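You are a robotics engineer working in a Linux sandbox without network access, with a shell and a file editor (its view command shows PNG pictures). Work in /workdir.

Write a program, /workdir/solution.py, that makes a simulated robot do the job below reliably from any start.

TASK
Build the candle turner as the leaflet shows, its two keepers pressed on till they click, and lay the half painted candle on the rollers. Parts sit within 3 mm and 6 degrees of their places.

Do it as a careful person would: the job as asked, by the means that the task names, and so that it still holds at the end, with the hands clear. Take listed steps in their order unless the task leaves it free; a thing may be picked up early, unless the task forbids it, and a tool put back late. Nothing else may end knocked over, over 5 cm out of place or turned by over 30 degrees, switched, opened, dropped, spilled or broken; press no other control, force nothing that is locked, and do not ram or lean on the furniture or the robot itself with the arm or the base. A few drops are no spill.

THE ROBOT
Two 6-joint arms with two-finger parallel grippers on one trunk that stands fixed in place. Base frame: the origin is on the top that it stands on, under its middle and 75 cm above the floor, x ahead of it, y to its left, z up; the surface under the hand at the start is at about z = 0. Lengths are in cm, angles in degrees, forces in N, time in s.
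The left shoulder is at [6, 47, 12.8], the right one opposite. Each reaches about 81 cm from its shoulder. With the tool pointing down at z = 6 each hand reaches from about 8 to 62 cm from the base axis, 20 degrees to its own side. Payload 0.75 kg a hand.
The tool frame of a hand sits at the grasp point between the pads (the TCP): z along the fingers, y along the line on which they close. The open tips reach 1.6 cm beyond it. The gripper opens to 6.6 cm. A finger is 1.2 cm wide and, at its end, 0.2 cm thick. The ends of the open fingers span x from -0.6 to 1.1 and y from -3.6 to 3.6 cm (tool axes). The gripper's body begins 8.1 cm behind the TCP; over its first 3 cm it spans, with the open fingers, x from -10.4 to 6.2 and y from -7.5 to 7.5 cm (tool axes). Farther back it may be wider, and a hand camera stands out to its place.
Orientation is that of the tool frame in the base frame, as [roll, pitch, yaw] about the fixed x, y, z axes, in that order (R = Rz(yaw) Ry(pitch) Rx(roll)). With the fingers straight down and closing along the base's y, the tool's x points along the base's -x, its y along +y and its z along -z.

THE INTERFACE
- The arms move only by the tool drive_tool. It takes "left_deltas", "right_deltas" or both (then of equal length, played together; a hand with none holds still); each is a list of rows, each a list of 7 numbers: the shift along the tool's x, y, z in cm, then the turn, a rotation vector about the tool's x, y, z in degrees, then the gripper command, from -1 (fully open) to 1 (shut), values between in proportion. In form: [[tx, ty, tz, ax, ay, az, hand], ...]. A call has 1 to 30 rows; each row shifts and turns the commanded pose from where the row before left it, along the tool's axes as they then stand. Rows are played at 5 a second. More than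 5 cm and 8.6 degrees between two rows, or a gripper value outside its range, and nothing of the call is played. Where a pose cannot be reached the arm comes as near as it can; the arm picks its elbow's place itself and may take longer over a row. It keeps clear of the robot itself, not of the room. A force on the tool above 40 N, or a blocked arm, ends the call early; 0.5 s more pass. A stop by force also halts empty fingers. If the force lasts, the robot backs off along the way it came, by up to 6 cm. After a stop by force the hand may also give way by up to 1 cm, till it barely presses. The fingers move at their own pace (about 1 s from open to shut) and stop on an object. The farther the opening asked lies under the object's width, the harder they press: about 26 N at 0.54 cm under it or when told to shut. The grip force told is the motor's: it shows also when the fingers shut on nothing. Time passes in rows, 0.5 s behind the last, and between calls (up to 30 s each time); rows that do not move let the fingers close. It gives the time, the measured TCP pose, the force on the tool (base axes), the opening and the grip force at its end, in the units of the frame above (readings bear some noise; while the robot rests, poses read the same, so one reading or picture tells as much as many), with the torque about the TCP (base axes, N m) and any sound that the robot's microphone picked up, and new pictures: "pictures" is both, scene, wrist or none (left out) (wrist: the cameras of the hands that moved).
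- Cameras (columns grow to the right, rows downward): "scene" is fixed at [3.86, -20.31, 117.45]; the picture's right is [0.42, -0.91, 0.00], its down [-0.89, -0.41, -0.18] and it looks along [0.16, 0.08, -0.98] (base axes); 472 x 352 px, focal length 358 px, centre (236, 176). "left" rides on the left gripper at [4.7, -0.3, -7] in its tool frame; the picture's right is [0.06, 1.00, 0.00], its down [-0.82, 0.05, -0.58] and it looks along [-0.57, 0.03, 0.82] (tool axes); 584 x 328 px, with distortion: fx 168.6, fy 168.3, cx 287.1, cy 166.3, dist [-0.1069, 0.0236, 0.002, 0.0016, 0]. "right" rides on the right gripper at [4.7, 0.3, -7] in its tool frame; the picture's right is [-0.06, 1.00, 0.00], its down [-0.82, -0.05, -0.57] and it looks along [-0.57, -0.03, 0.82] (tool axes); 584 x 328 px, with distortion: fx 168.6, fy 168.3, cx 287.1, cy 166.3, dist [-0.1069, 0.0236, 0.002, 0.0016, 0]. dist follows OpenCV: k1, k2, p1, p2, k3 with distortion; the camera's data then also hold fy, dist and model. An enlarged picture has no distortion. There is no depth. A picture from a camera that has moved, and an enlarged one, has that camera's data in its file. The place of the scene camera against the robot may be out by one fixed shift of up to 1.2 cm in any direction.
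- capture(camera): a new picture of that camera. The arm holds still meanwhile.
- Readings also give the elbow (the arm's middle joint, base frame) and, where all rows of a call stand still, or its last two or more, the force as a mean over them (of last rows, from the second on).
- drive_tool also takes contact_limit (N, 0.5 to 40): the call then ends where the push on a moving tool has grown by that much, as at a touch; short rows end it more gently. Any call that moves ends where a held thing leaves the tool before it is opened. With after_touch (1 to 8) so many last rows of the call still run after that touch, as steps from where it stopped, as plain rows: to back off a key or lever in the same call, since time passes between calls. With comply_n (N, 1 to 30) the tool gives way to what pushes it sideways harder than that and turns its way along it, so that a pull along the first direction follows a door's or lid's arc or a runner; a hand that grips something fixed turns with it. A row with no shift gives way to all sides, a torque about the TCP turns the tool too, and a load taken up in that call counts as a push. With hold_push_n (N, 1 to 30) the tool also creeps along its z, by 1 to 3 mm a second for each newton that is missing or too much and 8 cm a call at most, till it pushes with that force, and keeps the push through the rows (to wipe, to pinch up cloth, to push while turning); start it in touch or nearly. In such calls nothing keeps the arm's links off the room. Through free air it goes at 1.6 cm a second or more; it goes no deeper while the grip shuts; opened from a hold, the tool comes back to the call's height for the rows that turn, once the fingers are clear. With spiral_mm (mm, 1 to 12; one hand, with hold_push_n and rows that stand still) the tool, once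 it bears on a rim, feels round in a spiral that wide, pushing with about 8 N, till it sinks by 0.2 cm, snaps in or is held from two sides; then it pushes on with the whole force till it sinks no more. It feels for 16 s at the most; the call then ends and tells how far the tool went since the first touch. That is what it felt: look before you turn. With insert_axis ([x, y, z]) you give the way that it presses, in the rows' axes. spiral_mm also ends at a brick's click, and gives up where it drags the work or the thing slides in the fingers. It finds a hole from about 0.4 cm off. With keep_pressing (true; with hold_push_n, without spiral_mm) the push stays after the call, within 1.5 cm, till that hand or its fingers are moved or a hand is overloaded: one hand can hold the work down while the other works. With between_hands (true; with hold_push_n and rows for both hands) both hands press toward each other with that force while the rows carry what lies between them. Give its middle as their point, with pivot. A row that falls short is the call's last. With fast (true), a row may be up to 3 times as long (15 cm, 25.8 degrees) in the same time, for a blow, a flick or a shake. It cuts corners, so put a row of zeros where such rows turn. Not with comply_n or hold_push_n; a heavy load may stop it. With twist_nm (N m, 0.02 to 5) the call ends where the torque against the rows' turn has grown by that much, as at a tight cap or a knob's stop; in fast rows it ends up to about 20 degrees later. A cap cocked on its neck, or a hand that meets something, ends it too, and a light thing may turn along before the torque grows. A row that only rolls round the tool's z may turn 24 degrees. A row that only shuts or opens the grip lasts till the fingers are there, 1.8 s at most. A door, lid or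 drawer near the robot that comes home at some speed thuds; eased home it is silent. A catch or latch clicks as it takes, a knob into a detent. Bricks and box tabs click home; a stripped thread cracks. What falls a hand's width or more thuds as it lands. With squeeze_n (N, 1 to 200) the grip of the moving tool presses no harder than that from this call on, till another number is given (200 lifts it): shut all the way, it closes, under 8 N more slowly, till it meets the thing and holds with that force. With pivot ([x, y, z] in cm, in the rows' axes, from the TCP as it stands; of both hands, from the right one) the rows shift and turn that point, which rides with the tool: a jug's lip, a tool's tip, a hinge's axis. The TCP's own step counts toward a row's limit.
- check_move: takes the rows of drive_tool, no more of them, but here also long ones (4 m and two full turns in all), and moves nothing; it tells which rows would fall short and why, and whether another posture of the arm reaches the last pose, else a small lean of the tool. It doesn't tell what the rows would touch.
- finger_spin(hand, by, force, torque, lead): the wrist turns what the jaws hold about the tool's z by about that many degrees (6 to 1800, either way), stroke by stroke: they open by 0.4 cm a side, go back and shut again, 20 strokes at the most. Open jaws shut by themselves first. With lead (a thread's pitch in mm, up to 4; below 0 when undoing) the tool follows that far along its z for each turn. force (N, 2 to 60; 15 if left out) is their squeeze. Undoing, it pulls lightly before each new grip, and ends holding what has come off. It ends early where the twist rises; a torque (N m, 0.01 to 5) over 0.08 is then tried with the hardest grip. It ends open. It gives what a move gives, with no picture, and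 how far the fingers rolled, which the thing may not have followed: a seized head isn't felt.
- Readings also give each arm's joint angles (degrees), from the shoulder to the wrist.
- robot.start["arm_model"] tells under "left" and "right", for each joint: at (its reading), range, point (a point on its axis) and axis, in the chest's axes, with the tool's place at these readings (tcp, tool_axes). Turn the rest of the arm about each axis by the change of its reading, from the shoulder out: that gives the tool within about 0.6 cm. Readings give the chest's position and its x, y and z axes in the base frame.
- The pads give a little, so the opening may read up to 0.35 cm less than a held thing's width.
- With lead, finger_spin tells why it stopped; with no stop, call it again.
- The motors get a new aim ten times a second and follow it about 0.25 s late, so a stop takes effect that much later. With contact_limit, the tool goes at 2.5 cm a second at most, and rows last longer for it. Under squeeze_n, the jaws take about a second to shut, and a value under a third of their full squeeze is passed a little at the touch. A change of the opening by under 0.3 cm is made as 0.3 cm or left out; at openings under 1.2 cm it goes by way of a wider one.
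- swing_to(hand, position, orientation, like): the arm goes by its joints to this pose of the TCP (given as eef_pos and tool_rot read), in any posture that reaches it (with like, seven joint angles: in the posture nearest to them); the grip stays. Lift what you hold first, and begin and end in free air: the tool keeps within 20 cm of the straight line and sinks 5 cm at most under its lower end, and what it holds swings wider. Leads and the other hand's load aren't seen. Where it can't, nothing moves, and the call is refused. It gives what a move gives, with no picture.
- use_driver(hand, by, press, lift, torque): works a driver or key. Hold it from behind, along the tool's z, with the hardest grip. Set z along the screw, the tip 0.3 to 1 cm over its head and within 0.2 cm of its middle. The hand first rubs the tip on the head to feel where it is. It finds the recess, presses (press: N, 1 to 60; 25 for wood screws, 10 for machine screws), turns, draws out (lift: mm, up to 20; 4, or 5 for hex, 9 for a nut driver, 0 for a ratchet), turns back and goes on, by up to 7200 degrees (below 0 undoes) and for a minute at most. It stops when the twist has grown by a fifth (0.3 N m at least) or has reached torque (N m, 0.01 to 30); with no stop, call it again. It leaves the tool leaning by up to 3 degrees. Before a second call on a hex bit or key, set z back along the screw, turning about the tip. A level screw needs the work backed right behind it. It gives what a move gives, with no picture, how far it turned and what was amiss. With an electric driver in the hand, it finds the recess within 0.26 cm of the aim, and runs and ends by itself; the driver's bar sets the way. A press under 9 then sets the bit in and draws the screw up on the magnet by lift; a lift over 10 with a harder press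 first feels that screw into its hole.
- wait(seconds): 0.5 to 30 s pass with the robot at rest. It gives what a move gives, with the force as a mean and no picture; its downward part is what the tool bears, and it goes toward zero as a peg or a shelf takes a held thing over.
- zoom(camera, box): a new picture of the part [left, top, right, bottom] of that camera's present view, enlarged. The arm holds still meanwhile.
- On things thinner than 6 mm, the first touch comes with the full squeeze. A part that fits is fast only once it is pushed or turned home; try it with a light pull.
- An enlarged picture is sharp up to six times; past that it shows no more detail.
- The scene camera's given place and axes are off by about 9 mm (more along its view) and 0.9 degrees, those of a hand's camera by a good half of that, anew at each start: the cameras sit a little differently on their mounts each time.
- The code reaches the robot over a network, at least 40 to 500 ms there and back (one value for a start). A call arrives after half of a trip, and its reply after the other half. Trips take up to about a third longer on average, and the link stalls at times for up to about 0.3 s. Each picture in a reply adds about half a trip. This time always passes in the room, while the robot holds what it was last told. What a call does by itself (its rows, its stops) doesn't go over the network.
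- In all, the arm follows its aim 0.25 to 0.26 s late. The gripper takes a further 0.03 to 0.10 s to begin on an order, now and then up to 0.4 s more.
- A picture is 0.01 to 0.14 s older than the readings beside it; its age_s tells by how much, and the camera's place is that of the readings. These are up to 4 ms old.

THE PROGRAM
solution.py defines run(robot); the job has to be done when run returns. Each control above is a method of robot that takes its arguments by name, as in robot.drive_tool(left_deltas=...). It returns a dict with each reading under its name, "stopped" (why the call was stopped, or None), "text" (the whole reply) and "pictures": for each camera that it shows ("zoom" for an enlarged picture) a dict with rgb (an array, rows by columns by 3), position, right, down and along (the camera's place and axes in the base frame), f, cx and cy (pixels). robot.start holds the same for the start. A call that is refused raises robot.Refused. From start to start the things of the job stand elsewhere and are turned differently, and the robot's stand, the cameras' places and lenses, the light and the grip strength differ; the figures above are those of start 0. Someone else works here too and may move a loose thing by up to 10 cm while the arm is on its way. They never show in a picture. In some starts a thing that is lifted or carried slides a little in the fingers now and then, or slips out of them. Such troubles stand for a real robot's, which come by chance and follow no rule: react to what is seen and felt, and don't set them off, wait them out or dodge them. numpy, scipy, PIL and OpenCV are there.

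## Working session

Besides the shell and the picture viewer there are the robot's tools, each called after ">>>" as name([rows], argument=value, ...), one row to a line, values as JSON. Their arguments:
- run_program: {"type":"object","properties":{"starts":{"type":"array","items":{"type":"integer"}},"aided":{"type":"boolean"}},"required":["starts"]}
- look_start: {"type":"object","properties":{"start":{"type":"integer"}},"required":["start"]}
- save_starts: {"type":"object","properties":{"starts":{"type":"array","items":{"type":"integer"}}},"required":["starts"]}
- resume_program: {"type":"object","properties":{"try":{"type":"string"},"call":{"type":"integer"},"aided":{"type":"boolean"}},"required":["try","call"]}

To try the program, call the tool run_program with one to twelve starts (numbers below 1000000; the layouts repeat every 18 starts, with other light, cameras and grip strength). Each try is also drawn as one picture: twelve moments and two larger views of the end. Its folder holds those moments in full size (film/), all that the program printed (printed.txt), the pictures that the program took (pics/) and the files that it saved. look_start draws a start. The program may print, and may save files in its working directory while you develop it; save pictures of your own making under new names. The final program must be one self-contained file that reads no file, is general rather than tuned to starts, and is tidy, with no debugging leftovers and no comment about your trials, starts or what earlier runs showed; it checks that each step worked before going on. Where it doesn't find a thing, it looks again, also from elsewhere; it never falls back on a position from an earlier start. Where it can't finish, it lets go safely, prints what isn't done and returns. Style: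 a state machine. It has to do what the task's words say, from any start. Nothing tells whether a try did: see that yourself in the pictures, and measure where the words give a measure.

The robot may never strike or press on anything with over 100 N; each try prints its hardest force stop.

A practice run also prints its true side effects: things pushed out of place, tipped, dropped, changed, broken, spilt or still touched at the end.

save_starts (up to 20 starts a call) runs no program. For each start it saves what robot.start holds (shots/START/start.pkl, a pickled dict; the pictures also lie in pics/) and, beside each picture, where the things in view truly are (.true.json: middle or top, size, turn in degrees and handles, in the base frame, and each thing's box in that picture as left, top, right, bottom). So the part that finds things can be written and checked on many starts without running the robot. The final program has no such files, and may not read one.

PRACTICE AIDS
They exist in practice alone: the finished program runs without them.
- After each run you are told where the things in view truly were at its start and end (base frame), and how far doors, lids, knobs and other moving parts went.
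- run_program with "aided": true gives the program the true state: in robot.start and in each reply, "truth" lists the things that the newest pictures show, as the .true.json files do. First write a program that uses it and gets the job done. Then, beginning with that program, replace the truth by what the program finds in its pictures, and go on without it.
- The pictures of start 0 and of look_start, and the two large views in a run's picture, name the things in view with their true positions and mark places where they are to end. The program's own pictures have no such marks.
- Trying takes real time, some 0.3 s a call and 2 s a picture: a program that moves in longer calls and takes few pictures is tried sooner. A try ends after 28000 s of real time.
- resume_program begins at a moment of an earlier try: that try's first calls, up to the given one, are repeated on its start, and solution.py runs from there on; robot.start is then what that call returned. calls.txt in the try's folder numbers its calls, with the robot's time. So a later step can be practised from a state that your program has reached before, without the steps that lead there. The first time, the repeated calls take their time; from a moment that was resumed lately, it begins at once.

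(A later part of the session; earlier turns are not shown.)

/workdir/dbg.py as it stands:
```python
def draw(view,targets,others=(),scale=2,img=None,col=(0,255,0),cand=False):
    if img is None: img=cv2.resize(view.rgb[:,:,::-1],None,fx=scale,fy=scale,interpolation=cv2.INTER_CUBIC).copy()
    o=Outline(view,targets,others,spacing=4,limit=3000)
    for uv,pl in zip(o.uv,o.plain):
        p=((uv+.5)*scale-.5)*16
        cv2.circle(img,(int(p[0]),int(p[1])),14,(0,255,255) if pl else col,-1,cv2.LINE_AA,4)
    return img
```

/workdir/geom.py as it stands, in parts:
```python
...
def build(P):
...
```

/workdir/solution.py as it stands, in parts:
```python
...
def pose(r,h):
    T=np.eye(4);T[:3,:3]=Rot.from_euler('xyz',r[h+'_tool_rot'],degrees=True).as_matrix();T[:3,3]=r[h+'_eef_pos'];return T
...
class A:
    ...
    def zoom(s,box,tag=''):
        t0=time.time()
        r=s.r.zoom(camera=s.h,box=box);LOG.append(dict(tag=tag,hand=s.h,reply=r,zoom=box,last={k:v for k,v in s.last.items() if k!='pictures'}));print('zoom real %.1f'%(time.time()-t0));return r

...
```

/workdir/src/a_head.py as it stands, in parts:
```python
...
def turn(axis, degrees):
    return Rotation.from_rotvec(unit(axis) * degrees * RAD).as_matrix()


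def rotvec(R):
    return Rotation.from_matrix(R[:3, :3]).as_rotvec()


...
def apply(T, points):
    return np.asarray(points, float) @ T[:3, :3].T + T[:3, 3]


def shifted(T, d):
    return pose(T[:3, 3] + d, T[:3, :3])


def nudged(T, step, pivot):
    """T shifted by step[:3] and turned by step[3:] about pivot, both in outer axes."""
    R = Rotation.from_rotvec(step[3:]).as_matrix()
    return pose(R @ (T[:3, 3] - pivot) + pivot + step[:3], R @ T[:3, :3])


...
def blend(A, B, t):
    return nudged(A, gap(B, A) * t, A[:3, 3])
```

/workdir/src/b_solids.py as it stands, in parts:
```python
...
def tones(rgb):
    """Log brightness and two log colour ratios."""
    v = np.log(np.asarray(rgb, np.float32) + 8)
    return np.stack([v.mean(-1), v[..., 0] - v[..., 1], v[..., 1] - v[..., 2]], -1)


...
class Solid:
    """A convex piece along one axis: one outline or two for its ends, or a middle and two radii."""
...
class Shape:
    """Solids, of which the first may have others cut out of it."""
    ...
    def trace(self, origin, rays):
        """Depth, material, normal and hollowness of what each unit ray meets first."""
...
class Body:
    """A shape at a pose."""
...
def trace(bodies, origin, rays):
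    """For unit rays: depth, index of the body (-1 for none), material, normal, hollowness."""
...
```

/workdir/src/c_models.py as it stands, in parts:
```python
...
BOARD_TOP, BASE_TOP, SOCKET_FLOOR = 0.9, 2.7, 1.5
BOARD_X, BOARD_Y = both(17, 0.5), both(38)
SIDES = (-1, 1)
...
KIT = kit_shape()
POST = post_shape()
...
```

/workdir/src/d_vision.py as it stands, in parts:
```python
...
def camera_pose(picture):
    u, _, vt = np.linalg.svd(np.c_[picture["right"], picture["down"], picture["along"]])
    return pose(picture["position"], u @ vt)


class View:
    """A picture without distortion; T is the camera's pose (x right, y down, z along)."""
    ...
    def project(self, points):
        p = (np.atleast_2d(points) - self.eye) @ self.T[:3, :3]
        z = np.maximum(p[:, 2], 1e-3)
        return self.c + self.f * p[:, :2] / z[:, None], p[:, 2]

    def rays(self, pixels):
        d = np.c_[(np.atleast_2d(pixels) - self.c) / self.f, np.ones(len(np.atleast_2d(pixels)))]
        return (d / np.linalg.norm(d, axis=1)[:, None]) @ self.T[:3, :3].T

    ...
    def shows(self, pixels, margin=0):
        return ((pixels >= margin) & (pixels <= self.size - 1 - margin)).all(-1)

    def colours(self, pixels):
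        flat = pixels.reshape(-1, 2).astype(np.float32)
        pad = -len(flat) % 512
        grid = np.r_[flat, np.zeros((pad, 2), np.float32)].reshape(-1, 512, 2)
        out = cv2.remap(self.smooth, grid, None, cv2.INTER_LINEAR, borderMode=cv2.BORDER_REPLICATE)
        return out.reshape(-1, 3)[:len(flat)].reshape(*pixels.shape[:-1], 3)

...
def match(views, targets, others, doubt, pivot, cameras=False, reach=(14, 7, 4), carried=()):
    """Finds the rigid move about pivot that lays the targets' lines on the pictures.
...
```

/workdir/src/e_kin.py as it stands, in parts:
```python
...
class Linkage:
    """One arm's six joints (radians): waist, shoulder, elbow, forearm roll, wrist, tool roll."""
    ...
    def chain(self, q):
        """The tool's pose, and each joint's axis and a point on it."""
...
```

View /workdir/tmp/a.png

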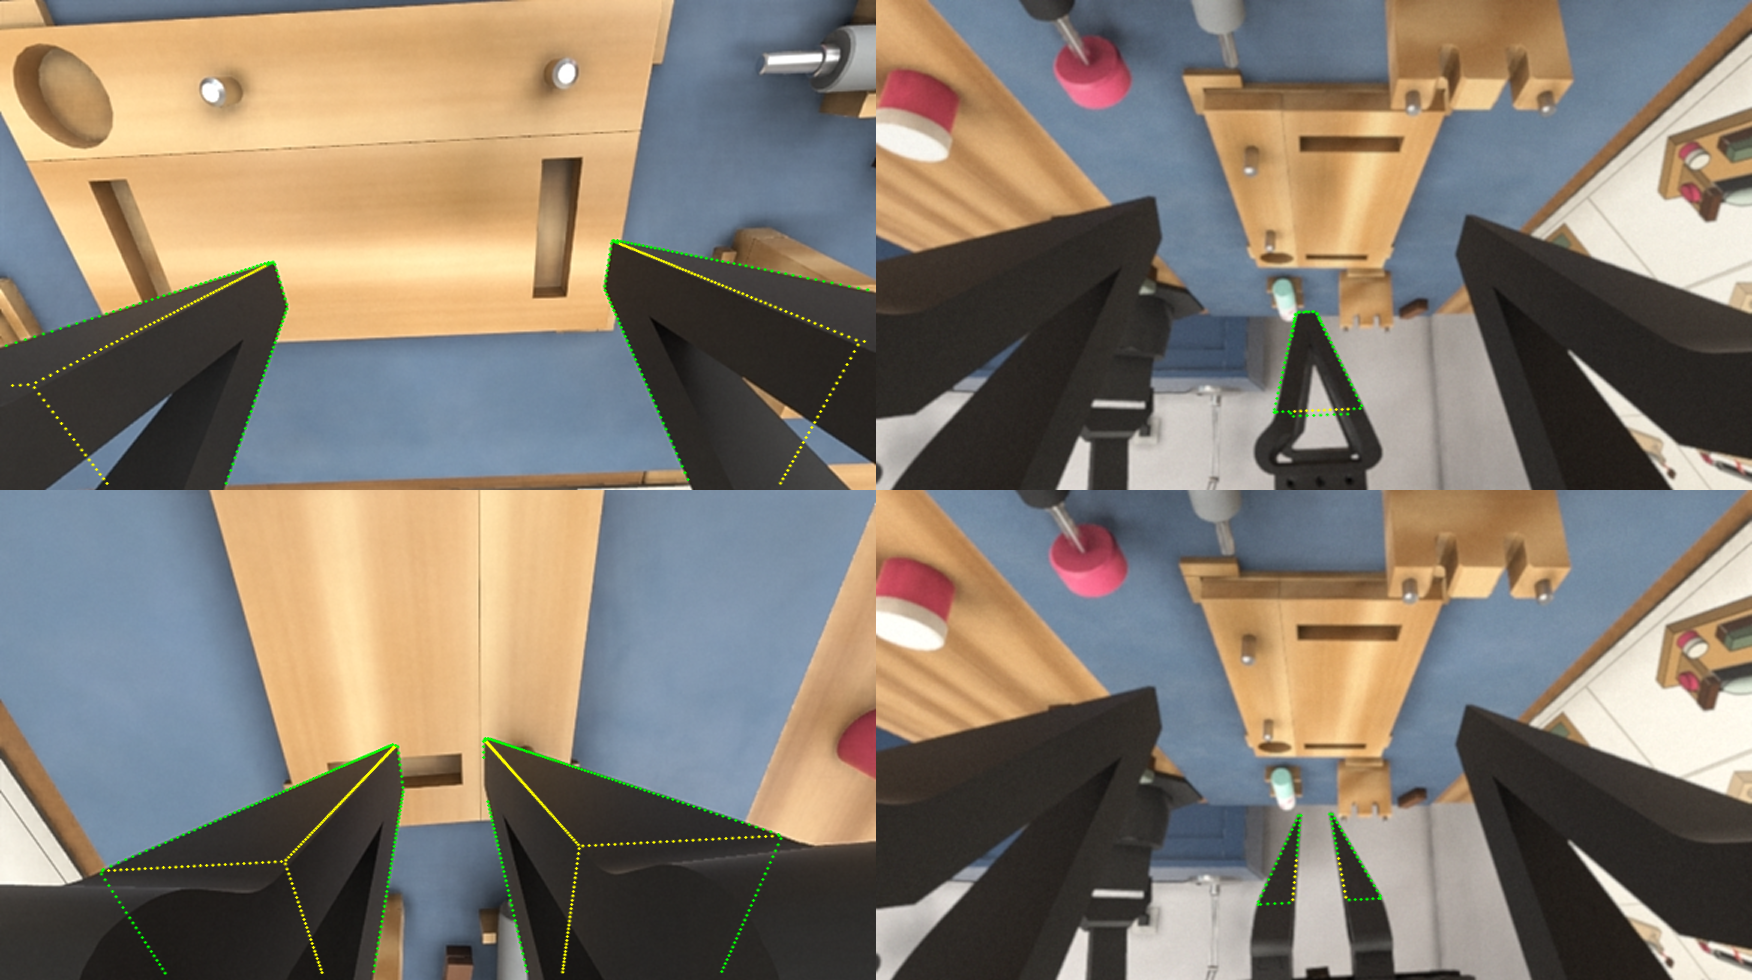

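```bash
cd /workdir; df -h . | tail -1
cat >> src/c_models.py <<'E'
def finger_shape(opening):
    """Both fingers in the tool's frame."""
    def ring(s, x0, x1, y0, y1):
        y0, y1 = s * (0.505 * opening + y0), s * (0.505 * opening + y1)
        return [(x0, y0), (x1, y0), (x1, y1), (x0, y1)]

    tips = [Solid("finger", 2, (-2.4, 1.6), [ring(s, -1.66, 1.65, 0.41, 1.86), ring(s, -0.14, 0.89, -0.01, 0.06)])
            for s in SIDES]
    roots = [Solid("finger", 2, (-8.1, -2.4), [ring(s, -3.2, 3.4, 0.6, 3.6), ring(s, -1.8, 2.0, 0.35, 2.3)],
                   lines=False) for s in SIDES]
    return Shape(*tips, *roots)


E
cat > src/f_arm.py <<'E'
# ----------------------------------------------------------------------------- an arm

OPEN = 6.6
FRICTION = np.array([0.25, 0.6, 0.55, 0.45, 0.35, 0.35]) * RAD
DROOP = np.array([0.0, 0.5, 0.0, 0.0, 0.0, 0.0]) * RAD


class Arm:
    """One arm. Its poses are true ones in the kit's frame, unless they are called read or aim.

    What lies between the readings and the truth (the camera's mount, the joints' offsets and
    sag, the stand's place) is learnt from pictures with a Kalman filter.
    """

    def __init__(self, robot, side):
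        self.robot, self.side = robot, side
        start = robot.start
        self.links = Linkage(start["arm_model"][side], np.array(start["chest position"]))
        self.note(start)
        self.frame = start["pictures"][side]
        self.given_mount = inv(self.read) @ camera_pose(self.frame)
        self.mount, self.stand = self.given_mount.copy(), np.eye(4)
        self.offset, self.sag = np.zeros(6), np.zeros(6)
        self.doubt = np.diag(np.r_[[0.4] * 3, [0.5 * RAD] * 3, np.array([1, 1, 1, 2.5, 2.5, 2.5]) * RAD,
                                   1.0, 1.0, 0.3, np.array([0.3, 0.3, 0.7, 0.01, 0.4, 0.4, 0.6, 0.6, 0.01]) * RAD] ** 2)
        self.drift = np.diag(np.r_[[0] * 6, [0.03 * RAD] * 6, [0.015] * 3, [0] * 9] ** 2)
        self.aim, self.synced = self.read.copy(), False
        self.heading, self.bias = np.zeros(6), np.zeros(6)
        self.jaw = OPEN
        self.cast = np.zeros(3)

    def note(self, reply):
        s = self.side
        R = Rotation.from_euler("xyz", reply[s + "_tool_rot"], degrees=True).as_matrix()
        self.read = pose(reply[s + "_eef_pos"], R)
        self.opening, self.force = reply[s + "_gripper_width"], np.array(reply[s + "_contact_force"])
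        self.reply = reply
        return reply

    # ---- from readings to the truth and back

    def load(self, q):
        """The weight that each joint bears, in proportion."""
        T, axes, points = self.links.chain(q)
        hand = (points[4] + T[:3, 3]) / 2
        lever = hand - points
        lever[1:3] += 0.7 * ((points[2] + points[4]) / 2 - points[1:3])
        return (np.cross(lever, -EZ) * axes).sum(1) / [1, 60, 40, 10, 10, 10]

    def true(self, q):
        return self.stand @ self.links.tool(q + self.offset + self.sag * self.load(q))

    def joints_for(self, T):
        q = self.links.joints(inv(self.stand) @ T) - self.offset
        return q - self.sag * self.load(q)

    def margin(self, T):
        return self.links.margin(inv(self.stand) @ T)

    @property
    def q(self):
        return self.links.joints(self.read)

    @property
    def tool(self):
        return self.true(self.q)

    @property
    def shoulder(self):
        return apply(self.stand, self.links.shoulder)

    @property
    def fingers(self):
        return Body(finger_shape(self.opening), self.tool)

    def sensitivity(self, fingers_only=False):
        """How the camera's pose changes with each thing that is learnt."""
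        q, T = self.q, self.tool
        eye, R = apply(T, self.mount[:3, 3]), T[:3, :3]
        _, axes, points = self.links.chain(q + self.offset)
        axes, points = axes @ self.stand[:3, :3].T, apply(self.stand, points)
        joints = np.r_[np.cross(axes, eye - points).T, axes.T]
        stand = np.eye(6)
        stand[:3, 3:] = np.cross(np.eye(3), eye - self.shoulder).T
        rest = np.c_[joints, stand, joints * self.load(q)]
        return np.c_[np.kron(np.eye(2), R), rest * (not fingers_only)]

    def learn(self, J, spread, correction, covariance):
        gain = self.doubt @ J.T @ np.linalg.inv(spread)
        step = gain @ correction
        self.doubt = self.doubt - gain @ (spread - covariance) @ gain.T + self.drift
        self.mount = nudged(self.mount, step[:6], self.mount[:3, 3])
        self.offset, self.sag = self.offset + step[6:12], self.sag + step[18:]
        self.stand = nudged(self.stand, step[12:18], self.shoulder)

    # ---- pictures

    def picture(self, zoom=1.0, at=None):
        """A picture, enlarged round the point `at`."""
        p = self.frame
        size = np.array(p["rgb"].shape[1::-1], float)
        middle = size / 2
        if at is not None:
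            d = apply(inv(self.tool @ self.mount), at)
            xy = np.clip(d[:2] / max(d[2], 1.0), -1.5, 1.5)
            middle = [p["cx"], p["cy"]] + p["f"] * xy * (1 - 0.08 * min(xy @ xy, 2))
        half = size / zoom / 2
        middle = np.clip(middle, half, size - half)
        box = [int(round(v)) for v in (*(middle - half), *(middle + half))]
        picture = self.robot.zoom(camera=self.side, box=box)["pictures"]["zoom"]
        self.read = camera_pose(picture) @ inv(self.given_mount)
        view = View(picture, self.tool @ self.mount)
        view.cast = self.cast
        return view

    def calibrate(self, view, targets, others, carried=(), fingers_only=False):
        """Matches bodies whose places are sure; corrects the view and learns from it."""
        J = self.sensitivity(fingers_only)
        noise = np.r_[[0.035] * 3, [0.1 * RAD] * 3] * (0.3 if fingers_only else 1)
        spread = J @ self.doubt @ J.T + np.diag(noise ** 2)
        sigma = np.sqrt(np.diag(spread))
        pixels = 2.5 * view.f * (sigma[3:].max() + sigma[:3].max() / 15)
        reach = [r for r in (50, 24, 14) if r < 2 * pixels] + [8, 4]
        fit = match([view], targets, others, spread, view.eye, True, reach, carried)
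        if fit.found > 0.45 and fit.count > 25:
            T = inv(fit.move) @ view.T
            self.learn(J, spread, gap(T, view.T), fit.covariance)
            view.T = self.tool @ self.mount if fingers_only else T
        return fit

    # ---- moves

    def drive(self, poses, **options):
        """Plays rows that take the aim through the poses (given as read)."""
        hand = float(np.clip(1 - 2 * self.jaw / OPEN, -1, 1))
        rows = []
        for T in poses:
            d = gap(T, self.aim)
            n = int(max(np.linalg.norm(d[:3]) / 4.8, np.linalg.norm(d[3:]) / RAD / 8.3)) + 1
            start = self.aim
            for i in range(n):
                goal = blend(start, T, (i + 1) / n)
                step = inv(self.aim) @ goal
                rows.append([*map(float, step[:3, 3]), *map(float, rotvec(step) / RAD), hand])
                self.aim = goal
        for i in range(0, len(rows), 30):
            reply = self.note(self.robot.drive_tool(**{self.side + "_deltas": rows[i:i + 30]}, **options))
            if reply["stopped"]:
                break
        if reply["stopped"] or "hold_push_n" in options or np.linalg.norm(gap(self.aim, self.read)[:3]) > 2.8:
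            self.aim, self.synced = self.links.tool(self.q + self.lag(self.q, 0)), False
        return reply

    def lag(self, q, heading):
        """How far the joints rest behind their aim after moving in the given directions."""
        return FRICTION * heading - DROOP * self.load(q) + self.bias

    def sync(self):
        """Gives the arm an absolute aim, since a stop leaves the present one in doubt."""
        T = self.links.tool(self.q + self.lag(self.q, 0))
        angles = Rotation.from_matrix(T[:3, :3]).as_euler("xyz", degrees=True)
        self.note(self.robot.swing_to(hand=self.side, position=T[:3, 3].tolist(), orientation=angles.tolist()))
        self.aim, self.synced, self.heading, self.bias = T, True, np.zeros(6), np.zeros(6)

    def follow(self, path, **options):
        """Takes the joints along a path of readings, making up for their friction."""
        before = last = self.q
        aims = []
        for q in path:
            self.heading = np.clip(self.heading + (q - last) / (0.04 * RAD), -1, 1)
            aims.append(self.links.tool(q + self.lag(q, self.heading)))
            last = q
        return self.drive(aims, **options)

    def route(self, start, goal, pace):
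        """Readings from one pose to another: straight if it is near, else round by the joints."""
        q0, q1 = self.joints_for(start), self.joints_for(goal)
        d = gap(goal, start)
        near = np.linalg.norm(d[:3]) < 16 and np.linalg.norm(d[3:]) < 20 * RAD
        length = max(np.linalg.norm(d[:3]), np.linalg.norm(d[3:]) / RAD / 2, np.abs(q1 - q0).max() / RAD / 2.5)
        n = int(length / pace * 1.2) + 1 + (length > pace)
        t = np.arange(1, n + 1) / n
        t = t - 0.12 * np.sin(2 * np.pi * t) * (np.abs(t - 0.5) * 2) ** 0.5
        if near:
            return [self.joints_for(blend(start, goal, s)) for s in t]
        poses = [self.true(q0 + (q1 - q0) * s) for s in t]
        for T, s in zip(poses, t):
            T[2, 3] = max(T[2, 3], start[2, 3] + d[2] * s)
        return [self.joints_for(T) for T in poses]

    def move(self, *goals, pace=3.0, **options):
        path, start = [], self.tool
        for goal in goals:
            path += self.route(start, goal, pace)
            start = goal
        return self.follow(path, **options)

    def grip(self, opening, rows=2, **options):
        self.jaw = min(opening, OPEN)
        return self.drive([self.aim] * rows, **options)


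def tool_pose(p, yaw=0.0, lean=0.0):
    """Fingers down, turned by yaw about the vertical; the tips lean ahead by `lean`."""
    return pose(p, turn(EZ, yaw) @ np.diag([-1.0, 1.0, -1.0]) @ turn(EY, -lean))


E
cat > src/g_scene.py <<'E'
# ----------------------------------------------------------------------------- the scene camera


def pixel_grid(view, step):
    u, v = np.meshgrid(np.arange(step / 2, view.size[0], step), np.arange(step / 2, view.size[1], step))
    return np.c_[u.ravel(), v.ravel()], u.shape


def balance(view, bodies):
    """Sets the view's colour cast from the blue mat, where enough of that shows."""
    pixels, _ = pixel_grid(view, 16)
    on_mat = trace(bodies, view.eye, view.rays(pixels))[2] == MATERIAL["mat"]
    tone = tones(view.colours(pixels[on_mat])) - TONE[MATERIAL["mat"]]
    tone = tone[(np.abs(tone[:, 1:]) < 0.16).all(1) & (np.abs(tone[:, 0]) < 0.7)]
    if len(tone) > 30:
        view.cast = np.median(tone, axis=0) * [0.6, 1, 1]
    return view.cast


def find_board(view):
    """The kit's pose in the view's frame, roughly: where a board would cover the most blue."""
    x, y = np.meshgrid(np.arange(-10, 90, 0.5), np.arange(-85, 85, 0.5), indexing="ij")
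    pixels = view.project(np.stack([x, y, np.full_like(x, BOARD_TOP)], -1).reshape(-1, 3))[0]
    tone = tones(view.colours(pixels))
    blue = (np.abs(tone - TONE[MATERIAL["mat"]]) < [0.6, 0.16, 0.16]).all(1)
    bare = (tone[:, 1] > 0.12) & (tone[:, 2] > 0.15)
    vote = ((blue - 1.0 * bare) * view.shows(pixels)).reshape(x.shape).astype(np.float32)
    best = (-np.inf, None)
    for yaw in range(-20, 21, 2):
        stamp = np.zeros((171, 171), np.float32)
        cv2.fillConvexPoly(stamp, np.int32(np.round(cv2.boxPoints(((85, 85), (152, 68), -yaw)))), 1.0)
        score = cv2.filter2D(vote, -1, stamp, borderType=cv2.BORDER_CONSTANT)
        i = np.unravel_index(score.argmax(), score.shape)
        if score[i] > best[0]:
            best = (score[i], pose((x[i], y[i], 0), turn(EZ, yaw)) @ pose((-np.mean(BOARD_X), 0, 0)))
    return best[1]


class SceneCamera:
    """The fixed camera; T is its pose in the kit's frame once that is found."""

    def __init__(self, robot):
        self.robot = robot
        self.frame = View(robot.start["pictures"]["scene"])
        self.given, self.cast = self.frame.T.copy(), np.zeros(3)

    def picture(self, zoom=1.0, at=(0, 0, 0)):
        half = self.frame.size / zoom / 2
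        middle = np.clip(self.frame.project(at)[0][0], half, self.frame.size - half)
        box = [int(round(v)) for v in (*(middle - half), *(middle + half))]
        view = View(self.robot.zoom(camera="scene", box=box)["pictures"]["zoom"], self.frame.T)
        view.cast = self.cast
        return view

    def zoom_for(self, width, at):
        """The enlargement at which the picture's height spans `width` round a point."""
        far = np.linalg.norm(self.frame.eye - at)
        return float(np.clip(self.frame.size[1] * far / self.frame.f / width, 1, 6))


E
cat > dev.py <<'E'
# ---- dev only
import pickle as _pk, time as _time
np.set_printoptions(suppress=True,linewidth=200,precision=2)
class Tap:
    def __init__(s,robot):
        s._r=robot;s.start=robot.start;s.Refused=robot.Refused;s.log=[('start',{},s._strip(robot.start))];s.extra=[];s.t=0
    def _strip(s,r):
        r=dict(r);r['pictures']={k:{a:b for a,b in p.items() if a!='rgb'} for k,p in r.get('pictures',{}).items()};return r
    def __getattr__(s,name):
        f=getattr(s._r,name)
        def call(**k):
            try: r=f(**k)
            except s.Refused as e:
                s.log.append((name,k,str(e)));raise
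            s.log.append((name,k,s._strip(r)));s.t=r.get('time_s',s.t);return r
        return call
    def save(s): _pk.dump((s.log,s.extra),open('log.pkl','wb'))
def brief(reply):
    keep=[l for l in reply['text'].split('\n') if not l.startswith(('left','right','chest','time_s'))]
    return ' | '.join(keep)
def fmt(d): return '%s %s'%(d[:3].round(2),(d[3:]/RAD).round(2))
E
cat dbg.py >> dev.py
cat > build.sh <<'E'
#!/bin/bash
# usage: build.sh [tail]   (no tail: the final program)
cd /workdir; if [ -z "$1" ]; then cat src/*.py > solution.py; else cat src/*.py dev.py "$@" > solution.py; fi
python3 -m py_compile solution.py
E
chmod +x build.sh
cat > exp3.py <<'E'
def boot(robot):
    arms={s:Arm(robot,s) for s in('left','right')}
    scene=SceneCamera(robot)
    for s,a in arms.items():
        a.sync();a.move(tool_pose([30,47 if s=='left' else -47,24]))
    v=scene.picture();K=find_board(v)
    W=[Body(KIT,np.eye(4)),Body(POST,pose([5,-17.5,.9])),Body(POST,pose([5,17.5,.9]))]
    scene.frame.T=v.T=inv(K)@scene.given;scene.cast=balance(v,W)
    f=match([v],W,[],[1.5,1.5,.5,.5*RAD,.5*RAD,2*RAD],np.zeros(3),True,(14,7,4));scene.frame.T=inv(f.move)@v.T
    vs=[scene.picture(scene.zoom_for(42,np.array(p)),p) for p in([0,-22,1],[0,0,1],[0,22,1])]
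    f=match(vs,W,[],[.5,.5,.5,.5*RAD,.5*RAD,1*RAD],np.zeros(3),True,(10,6,4));scene.frame.T=inv(f.move)@vs[0].T
    K2=scene.given@inv(scene.frame.T);print('kit',K[:3,3],K2[:3,3],rotvec(K2)/RAD,f.found,scene.cast)
    K=pose([*K2[:2,3],0],turn(EZ,rotvec(K2)[2]/RAD))
    for a in arms.values(): a.stand=inv(K)
    return arms,scene,W
def look(a,W,zoom,at,tag=''):
    v=a.picture(zoom,at);a.cast=balance(v,W);T=v.T
    f=a.calibrate(v,W,[],[a.fingers]);print(tag,'cal %.2f %d'%(f.found,f.count),fmt(gap(v.T,T)));return v,f
def main(robot):
    arms,scene,W=boot(robot)
    rng=np.random.default_rng(int(abs(robot.start['right_eef_pos'][0])*100))
    for s,sg in(('right',-1),('left',1)):
        a=arms[s];home=a.tool
        for i in range(22 if s=='right' else 10):
            while 1:
                T=tool_pose([rng.uniform(-10,6),rng.uniform(-18,18) if sg<0 else rng.uniform(5,22),rng.uniform(14,17)],rng.uniform(-20,100)*-sg,rng.uniform(-5,35))
                if a.margin(T)>5:break
            for G in [T]+([shifted(T,[*rng.uniform(-.3,.3,2),-2])] if i%2 else []):
                q0=a.q;r=a.move(G,pace=3 if G is T else .6)
                robot.extra.append(dict(side=s,q0=q0,q=a.q,aim=a.links.joints(a.aim),head=a.heading.copy(),load=a.load(a.q),goal=a.joints_for(G)))
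                print(s,'move',fmt(gap(a.tool,G)),brief(r))
            if i==0:
                v=a.picture(1.6,a.tool[:3,3]);T=a.mount;f=a.calibrate(v,[a.fingers],[],fingers_only=True);print('fingers',f.found,f.count,fmt(gap(a.mount,T)))
            if i%2==0 or i<4:
                v,f=look(a,W,1.3,apply(a.tool,[2,0,8]))
                robot.extra.append(dict(side=s,cam=v.T,q=a.q,cov=f.covariance,found=f.found))
        print(s,'offs',a.offset/RAD,'sag',a.sag/RAD,'stand',inv(a.stand)[:3,3],rotvec(a.stand)/RAD)
        a.move(home)
def run(robot):
    t=Tap(robot)
    try: main(t)
    finally: t.save()
E
./build.sh exp3.py
```

```text
/dev/vda        252G  1.5G   80G   2% /
```

>>> run_program(starts=[1,4,14])

```text
start 1: the program ran to its end; ended at 181 s after 80 calls; force stops 0; side effects: none; picture: runs/007_start1/film.png
truly, at the start (base frame, cm): end post middle [43.0, 6.0, 4.4], turned -90.0 degrees; end post middle [43.0, -29.0, 4.4], turned -90.0 degrees; plain roller middle [34.0, 12.5, 3.0], turned -180.0 degrees; drive roller middle [28.0, 12.1, 3.0], turned 2.0 degrees; hand rest middle [23.7, -17.4, 2.4], turned 14.0 degrees; half painted candle middle [34.0, -36.1, 2.8], turned 0.0 degrees; lacquer pot middle [17.6, -26.5, 1.5], turned -89.0 degrees; axle keeper middle [45.5, 16.5, 1.7], turned 151.0 degrees; axle keeper middle [48.8, -40.7, 1.7], turned 102.0 degrees; turner base middle [38.0, -11.5, 2.6], turned -90.0 degrees; turner kit board middle [38.5, -11.5, 1.5], turned -90.0 degrees; turner leaflet middle [67.0, -11.5, 13.3], turned -90.0 degrees
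truly, at the end (base frame, cm): end post middle [43.0, 6.0, 4.4], turned -90.0 degrees; end post middle [43.0, -29.0, 4.4], turned -90.0 degrees; plain roller middle [34.0, 12.5, 3.0], turned -180.0 degrees; drive roller middle [28.0, 12.1, 3.0], turned 2.0 degrees; hand rest middle [23.7, -17.4, 2.4], turned 14.0 degrees; half painted candle middle [34.0, -36.1, 2.8], turned 0.0 degrees; lacquer pot middle [17.6, -26.5, 1.5], turned -89.0 degrees; axle keeper middle [45.5, 16.5, 1.7], turned 151.0 degrees; axle keeper middle [48.8, -40.7, 1.7], turned 102.0 degrees; tea towel middle [42.1, 50.0, 0.3], its own corners [[53.6, 66.7, 0.1], [53.1, 66.5, 0.3], [53.2, 65.9, 0.4], [53.2, 65.4, 0.6]], 26% lying open; turner base middle [38.0, -11.5, 2.6], turned -90.0 degrees; turner kit board middle [38.5, -11.5, 1.5], turned -90.0 degrees
-0.27 -0.32] [-0.95  0.56 -0.13] 
 cal 0.69 458 [-0.04  0.02  0.03] [ 0.09 -0.02  0.02]
right move [-0.08 -0.21 -0.37] [-0.77  0.33  0.17] 
right move [-0.18 -0.19 -0.56] [-0.53  0.84 -0.27] 
right move [-0.27 -0.07 -0.34] [-0.17  1.01 -0.01] 
 cal 0.81 652 [-0.   -0.03 -0.  ] [0.04 0.05 0.02]
right move [-0.18 -0.23 -0.42] [-0.81  0.62  0.02] 
right move [-0.22 -0.11 -0.41] [-0.43  0.85 -0.23] 
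right move [-0.24 -0.05 -0.35] [-0.01  0.81 -0.09] 
 cal 0.68 763 [-0.03 -0.04 -0.04] [ 0.06 -0.   -0.03]
right move [-0.1  -0.15 -0.42] [-0.99  0.5  -0.08] 
right move [-0.27  0.07 -1.03] [-0.65  1.29 -0.22] 
right move [-0.11 -0.23 -0.37] [-0.65  0.15 -0.03] 
 cal 0.72 601 [ 0.01 -0.04  0.01] [0.02 0.02 0.06]
right move [-0.32 -0.06 -0.47] [-0.25  0.92  0.16] 
right move [-0.13 -0.24 -0.43] [-0.61  0.69 -0.03] 
right move [-0.17 -0.08 -0.51] [-0.48  0.52 -0.21] 
 cal 0.81 373 [-0.01  0.02 -0.02] [0.01 0.01 0.  ]
right move [-0.26 -0.07 -0.61] [-0.91  0.74  0.11] 
right move [-0.13 -0.21 -0.34] [-0.58  0.73  0.13] 
right offs [-0.28  0.17 -0.37  0.75  1.73 -1.05] sag [ 0.    0.07 -0.12 -0.32 -0.24  0.  ] stand [ 37.7  -11.47   0.06] [ 0.1   0.1  -0.01]
left move [-0.02 -0.14 -0.47] [0.14 0.04 0.15] 
fingers 0.932690606354842 123.20000000000002 [ 0.41 -0.16 -0.36] [-0.18  0.06 -0.04]
 cal 0.55 460 [-0.41 -1.47  0.34] [-0.14 -2.82  2.16]
left move [ 0.    0.06 -0.81] [ 0.48  1.   -0.21] 
left move [-0.04  0.22 -0.17] [0.44 0.11 0.23] 
 cal 0.65 511 [ 0.31 -0.17 -0.46] [-0.11 -0.56 -0.47]
left move [-0.09  0.12 -0.5 ] [0.79 0.26 0.09] 
 cal 0.83 428 [ 0.   -0.11 -0.18] [ 0.13 -0.23 -0.7 ]
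left move [-0.06  0.11 -1.02] [0.7  0.86 0.1 ] 
left move [ 0.07  0.24 -0.23] [ 0.75 -0.1  -0.21] 
 cal 0.75 640 [ 0.01 -0.03 -0.05] [-0.08 -0.24  0.05]
left move [-0.03  0.11 -0.51] [0.71 0.03 0.1 ] 
 cal 0.63 507 [ 0.06 -0.06 -0.12] [ 0.04 -0.16 -0.01]
left move [-0.01  0.15 -1.03] [ 0.92  0.9  -0.03] 
left move [-0.21  0.05 -0.24] [ 0.3   0.27 -0.3 ] 
left move [ 0.06  0.22 -0.44] [0.82 0.27 0.24] 
 cal 0.77 530 [-0.06  0.05  0.  ] [0.38 0.23 0.13]
left move [ 0.04 -0.01 -0.53] [0.41 0.04 0.2 ] 
left move [ 0.16  0.27 -1.04] [1.16 0.58 0.17] 
left move [-0.05 -0.15 -0.64] [ 0.41  0.47 -0.31] 
 cal 0.71 630 [ 0.   -0.03 -0.09] [ 0.01  0.11 -0.01]
left move [-0.13  0.15 -0.81] [0.57 0.83 0.14] 
left move [-0.16  0.29 -0.61] [ 0.61  0.8  -0.11] 
left offs [-0.76  0.97 -0.44  3.88 -1.41 -3.13] sag [ 0.   -0.55 -0.16 -0.24  0.84 -0.  ] stand [ 39.04 -11.08   0.37] [ 0.16 -0.01 -0.29]

start 4: the program ran to its end; ended at 141 s after 80 calls; force stops 0; side effects: none; picture: runs/007_start4/film.png
truly, at the start (base frame, cm): end post middle [43.0, 1.0, 4.4], turned -90.0 degrees; end post middle [43.0, -34.0, 4.4], turned -90.0 degrees; plain roller middle [34.0, 7.5, 3.0], turned -180.0 degrees; drive roller middle [28.0, 7.1, 3.0], turned 2.0 degrees; hand rest middle [24.0, -19.7, 2.4], turned -135.0 degrees; half painted candle middle [34.0, -41.1, 2.8], turned 0.0 degrees; lacquer pot middle [23.3, -4.3, 2.7], turned -70.0 degrees; axle keeper middle [41.2, 10.7, 1.7], turned 139.0 degrees; axle keeper middle [52.5, -40.6, 1.7], turned 160.0 degrees; turner base middle [38.0, -16.5, 2.6], turned -90.0 degrees; turner kit board middle [38.5, -16.5, 1.5], turned -90.0 degrees; turner leaflet middle [67.0, -16.5, 13.3], turned -90.0 degrees
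truly, at the end (base frame, cm): end post middle [43.0, 1.0, 4.4], turned -90.0 degrees; end post middle [43.0, -34.0, 4.4], turned -90.0 degrees; plain roller middle [34.0, 7.5, 3.0], turned -180.0 degrees; drive roller middle [28.0, 7.1, 3.0], turned 2.0 degrees; hand rest middle [24.0, -19.7, 2.4], turned -135.0 degrees; half painted candle middle [34.0, -41.1, 2.8], turned 0.0 degrees; lacquer pot middle [23.3, -4.3, 2.7], turned -70.0 degrees; axle keeper middle [41.2, 10.7, 1.7], turned 139.0 degrees; axle keeper middle [52.5, -40.6, 1.7], turned 160.0 degrees; tea towel middle [42.2, 45.0, 0.3], its own corners [[53.6, 61.7, 0.1], [53.1, 61.5, 0.3], [53.2, 60.9, 0.4], [53.2, 60.4, 0.6]], 26% lying open; turner base middle [38.0, -16.5, 2.6], turned -90.0 degrees; turner kit board middle [38.5, -16.5, 1.5], turned -90.0 degrees
7] [-0.47  0.17  0.07] 
 cal 0.78 595 [-0.04 -0.02  0.05] [ 0.02 -0.07  0.03]
right move [-0.11 -0.14 -0.44] [-0.47  0.83 -0.21] 
right move [-0.09 -0.14 -1.14] [-1.    0.47  0.44] 
right move [-0.14 -0.25 -1.04] [-0.87  0.61 -0.29] 
 cal 0.87 389 [-0.05  0.04  0.  ] [ 0.01 -0.01  0.12]
right move [-0.37  0.04 -0.53] [-0.57  0.64  0.26] 
right move [ 0.04 -0.24 -0.65] [-0.86  0.38 -0.29] 
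right move [-0.15 -0.19 -1.25] [-0.94  1.28  0.08] 
 cal 0.86 394 [0.05 0.   0.02] [ 0.   -0.14 -0.17]
right move [-0.29 -0.19 -0.65] [-0.15  0.88 -0.27] 
right move [-0.26 -0.22 -0.72] [-0.25  1.24  0.07] 
right move [-0.18 -0.1  -0.39] [-0.07  0.61 -0.02] 
 cal 0.70 750 [-0.02 -0.01 -0.04] [ 0.08 -0.   -0.14]
right move [-0.23 -0.23 -0.46] [-0.81  0.47  0.09] 
right move [-0.3  -0.16 -0.64] [-0.46  1.18 -0.53] 
right move [-0.17  0.   -0.44] [-0.16  0.56 -0.01] 
 cal 0.75 466 [ 0.01 -0.   -0.  ] [-0.05  0.07 -0.05]
right move [-0.04 -0.13 -0.5 ] [-0.62 -0.1  -0.02] 
right move [-0.38 -0.14 -0.89] [-0.57  0.78  0.02] 
right offs [ 0.1   0.22 -0.26 -1.39 -1.22  3.15] sag [ 0.   -0.03  0.15 -0.18 -0.02  0.  ] stand [ 38.56 -16.78   0.01] [-0.06 -0.2   0.33]
left move [-0.22 -0.08 -0.37] [ 0.29 -0.01 -0.16] 
fingers 0.9008868507737909 123.40000000000002 [ 0.38  0.24 -0.64] [-0.26 -0.1   0.25]
 cal 0.64 504 [-0.56  1.25 -0.01] [-0.27 -0.89 -2.98]
left move [-0.02  0.2  -1.11] [0.87 0.64 0.05] 
left move [-0.1   0.25 -0.71] [ 0.52  0.49 -0.21] 
 cal 0.76 754 [-0.19  0.02  0.  ] [-0.32  0.3  -0.35]
left move [-0.16  0.09 -0.44] [ 0.71  0.25 -0.08] 
 cal 0.70 432 [-0.09  0.01 -0.02] [ 0.15  0.17 -0.13]
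left move [-0.13  0.21 -0.96] [1.04 0.65 0.01] 
left move [-0.29  0.1  -0.66] [ 0.8   0.45 -0.25] 
 cal 0.62 669 [ 0.02 -0.02  0.16] [-0.15 -0.02 -0.04]
left move [ 0.1   0.26 -0.5 ] [ 1.07  0.05 -0.18] 
 cal 0.72 663 [-0.02 -0.01 -0.05] [0.02 0.03 0.07]
left move [-0.11  0.2  -1.15] [1.06 1.01 0.12] 
left move [-0.3   0.04 -0.1 ] [ 0.15  0.47 -0.12] 
left move [-0.21  0.08 -0.59] [ 0.69 -0.01 -0.08] 
 cal 0.68 664 [-0.04 -0.03  0.05] [-0.17  0.08 -0.06]
left move [ 0.04  0.18 -1.14] [1.01 0.65 0.15] 
left move [ 0.02  0.33 -0.73] [0.82 0.3  0.56] 
left move [-0.11  0.21 -1.  ] [1.04 0.66 0.32] 
 cal 0.72 721 [ 0.08  0.03 -0.02] [ 0.1  -0.07 -0.03]
left move [-0.16  0.12 -0.51] [0.8  0.28 0.06] 
left move [-0.08  0.14 -0.7 ] [0.8  0.28 0.22] 
left offs [-0.14 -0.3  -0.1   0.49 -0.82  2.58] sag [ 0.    0.28 -0.17 -0.56  0.07 -0.  ] stand [ 38.52 -16.38   0.05] [-0.04  0.14  0.24]

start 14: the program ran to its end; ended at 150 s after 80 calls; force stops 0; side effects: none; picture: runs/007_start14/film.png
truly, at the start (base frame, cm): end post middle [38.0, 6.0, 4.4], turned -90.0 degrees; end post middle [38.0, -29.0, 4.4], turned -90.0 degrees; plain roller middle [29.1, 12.5, 3.0], turned 180.0 degrees; drive roller middle [23.0, 12.1, 3.0], turned 2.0 degrees; hand rest middle [18.3, -17.2, 2.4], turned -8.0 degrees; half painted candle middle [28.9, -36.1, 2.8], turned 0.0 degrees; lacquer pot middle [19.4, -28.2, 2.7], turned -72.0 degrees; axle keeper middle [40.3, 17.2, 1.7], turned -26.0 degrees; axle keeper middle [34.0, -44.6, 1.7], turned 177.0 degrees; turner base middle [33.0, -11.5, 2.6], turned -90.0 degrees; turner kit board middle [33.5, -11.5, 1.5], turned -90.0 degrees; turner leaflet middle [62.0, -11.5, 13.3], turned -90.0 degrees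; lantern kit board middle [52.5, -11.5, 66.2], turned -90.0 degrees
truly, at the end (base frame, cm): end post middle [38.0, 6.0, 4.4], turned -90.0 degrees; end post middle [38.0, -29.0, 4.4], turned -90.0 degrees; plain roller middle [29.1, 12.5, 3.0], turned 180.0 degrees; drive roller middle [23.0, 12.1, 3.0], turned 2.0 degrees; hand rest middle [18.3, -17.2, 2.4], turned -8.0 degrees; half painted candle middle [28.9, -36.1, 2.8], turned 0.0 degrees; lacquer pot middle [19.4, -28.2, 2.7], turned -72.0 degrees; axle keeper middle [40.3, 17.2, 1.7], turned -26.0 degrees; axle keeper middle [34.0, -44.6, 1.7], turned 177.0 degrees; tea towel middle [37.2, 50.0, 0.3], its own corners [[48.6, 66.7, 0.1], [48.1, 66.5, 0.3], [48.2, 65.8, 0.4], [48.2, 65.4, 0.6]], 26% lying open; turner base middle [33.0, -11.5, 2.6], turned -90.0 degrees; turner kit board middle [33.5, -11.5, 1.5], turned -90.0 degrees
0.29 -0.75] [-1.55  0.25 -0.27] 
 cal 0.73 432 [-0.01  0.02 -0.01] [-0.01 -0.01 -0.01]
right move [-0.06 -0.35 -0.69] [-0.74  0.38 -0.27] 
right move [-0.39 -0.23 -0.46] [-0.07  0.84 -0.43] 
right move [-0.13 -0.24 -0.22] [-0.61  0.05 -0.21] 
 cal 0.64 589 [-0.07 -0.18  0.02] [-0.13  0.07 -0.01]
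right move [-0.23 -0.25 -0.93] [-0.83  0.91 -0.18] 
right move [-0.12 -0.17 -0.69] [-0.68  0.33 -0.05] 
right move [-0.06 -0.32 -0.81] [-0.96  0.66 -0.39] 
 cal 0.79 478 [0.   0.14 0.06] [ 0.16 -0.04 -0.03]
right move [-0.07 -0.14 -0.56] [-0.89  0.08  0.02] 
right move [-0.12 -0.2  -0.65] [-0.74  0.62 -0.54] 
right move [ 0.11 -0.22 -0.33] [-0.82  0.11 -0.36] 
 cal 0.73 446 [ 0.06 -0.1  -0.05] [-0.12 -0.02  0.02]
right move [-0.17 -0.02 -0.48] [-0.57  0.68  0.16] 
right move [-0.1  -0.27 -0.47] [-1.06  0.41 -0.21] 
right move [-0.14 -0.08 -0.44] [-0.78  0.16 -0.2 ] 
 cal 0.78 440 [-0.04 -0.03  0.02] [0.04 0.01 0.05]
right move [ 0.07 -0.39 -0.64] [-1.13  0.25  0.24] 
right move [-0.06 -0.25 -0.51] [-0.87  0.3  -0.05] 
right offs [ 0.75 -0.04 -0.05 -5.31  1.32 -1.84] sag [ 0.   -0.11 -0.26 -0.81 -0.29  0.  ] stand [ 33.05 -12.21   0.68] [-0.39  0.35  0.49]
left move [-0.29 -0.06 -0.4 ] [ 0.48 -0.07 -0.08] 
fingers 0.9145854339657632 124.80000000000001 [0.63 0.41 0.07] [ 0.23  0.29 -0.44]
 cal 0.65 613 [-1.13  1.   -0.04] [-1.33  0.45  1.38]
left move [-0.19  0.12 -1.17] [ 0.83  0.9  -0.01] 
left move [-0.26  0.33 -0.69] [0.83 0.2  0.12] 
 cal 0.76 749 [-0.1  -0.03  0.04] [-0.07  0.14 -0.09]
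left move [-0.13  0.24 -0.83] [1.   0.28 0.33] 
 cal 0.86 473 [0.  0.1 0. ] [ 0.14 -0.06  0.15]
left move [-0.35  0.13 -0.41] [ 0.85  0.28 -0.29] 
left move [ 0.09  0.36 -0.61] [0.73 0.23 0.51] 
 cal 0.64 468 [-0.01  0.01 -0.06] [ 0.    0.04 -0.03]
left move [-0.05  0.2  -0.86] [ 0.88  0.57 -0.03] 
 cal 0.76 748 [-0.03 -0.02  0.08] [ 0.01  0.02 -0.03]
left move [-0.09  0.11 -0.34] [0.65 0.22 0.05] 
left move [-0.17  0.22 -0.64] [0.63 0.03 0.09] 
left move [-0.14  0.11 -0.68] [0.6  0.33 0.  ] 
 cal 0.72 730 [-0.02 -0.02  0.02] [-0.   -0.   -0.03]
left move [-0.2   0.15 -0.38] [ 0.54 -0.02  0.07] 
left move [-0.18  0.17 -0.62] [0.94 0.64 0.01] 
left move [-0.11  0.16 -0.92] [ 0.74  0.74 -0.06] 
 cal 0.79 656 [ 0.04  0.02 -0.04] [ 0.07 -0.01  0.04]
left move [-0.06  0.12 -0.34] [0.4  0.78 0.24] 
left move [-0.11  0.01 -0.42] [ 0.61  0.16 -0.45] 
left offs [-0.01 -0.53  0.35 -0.75 -0.52 -1.68] sag [ 0.    0.17 -0.06 -0.54 -0.08  0.  ] stand [ 32.96 -11.53   0.1 ] [-0.02 -0.05  0.16]
```

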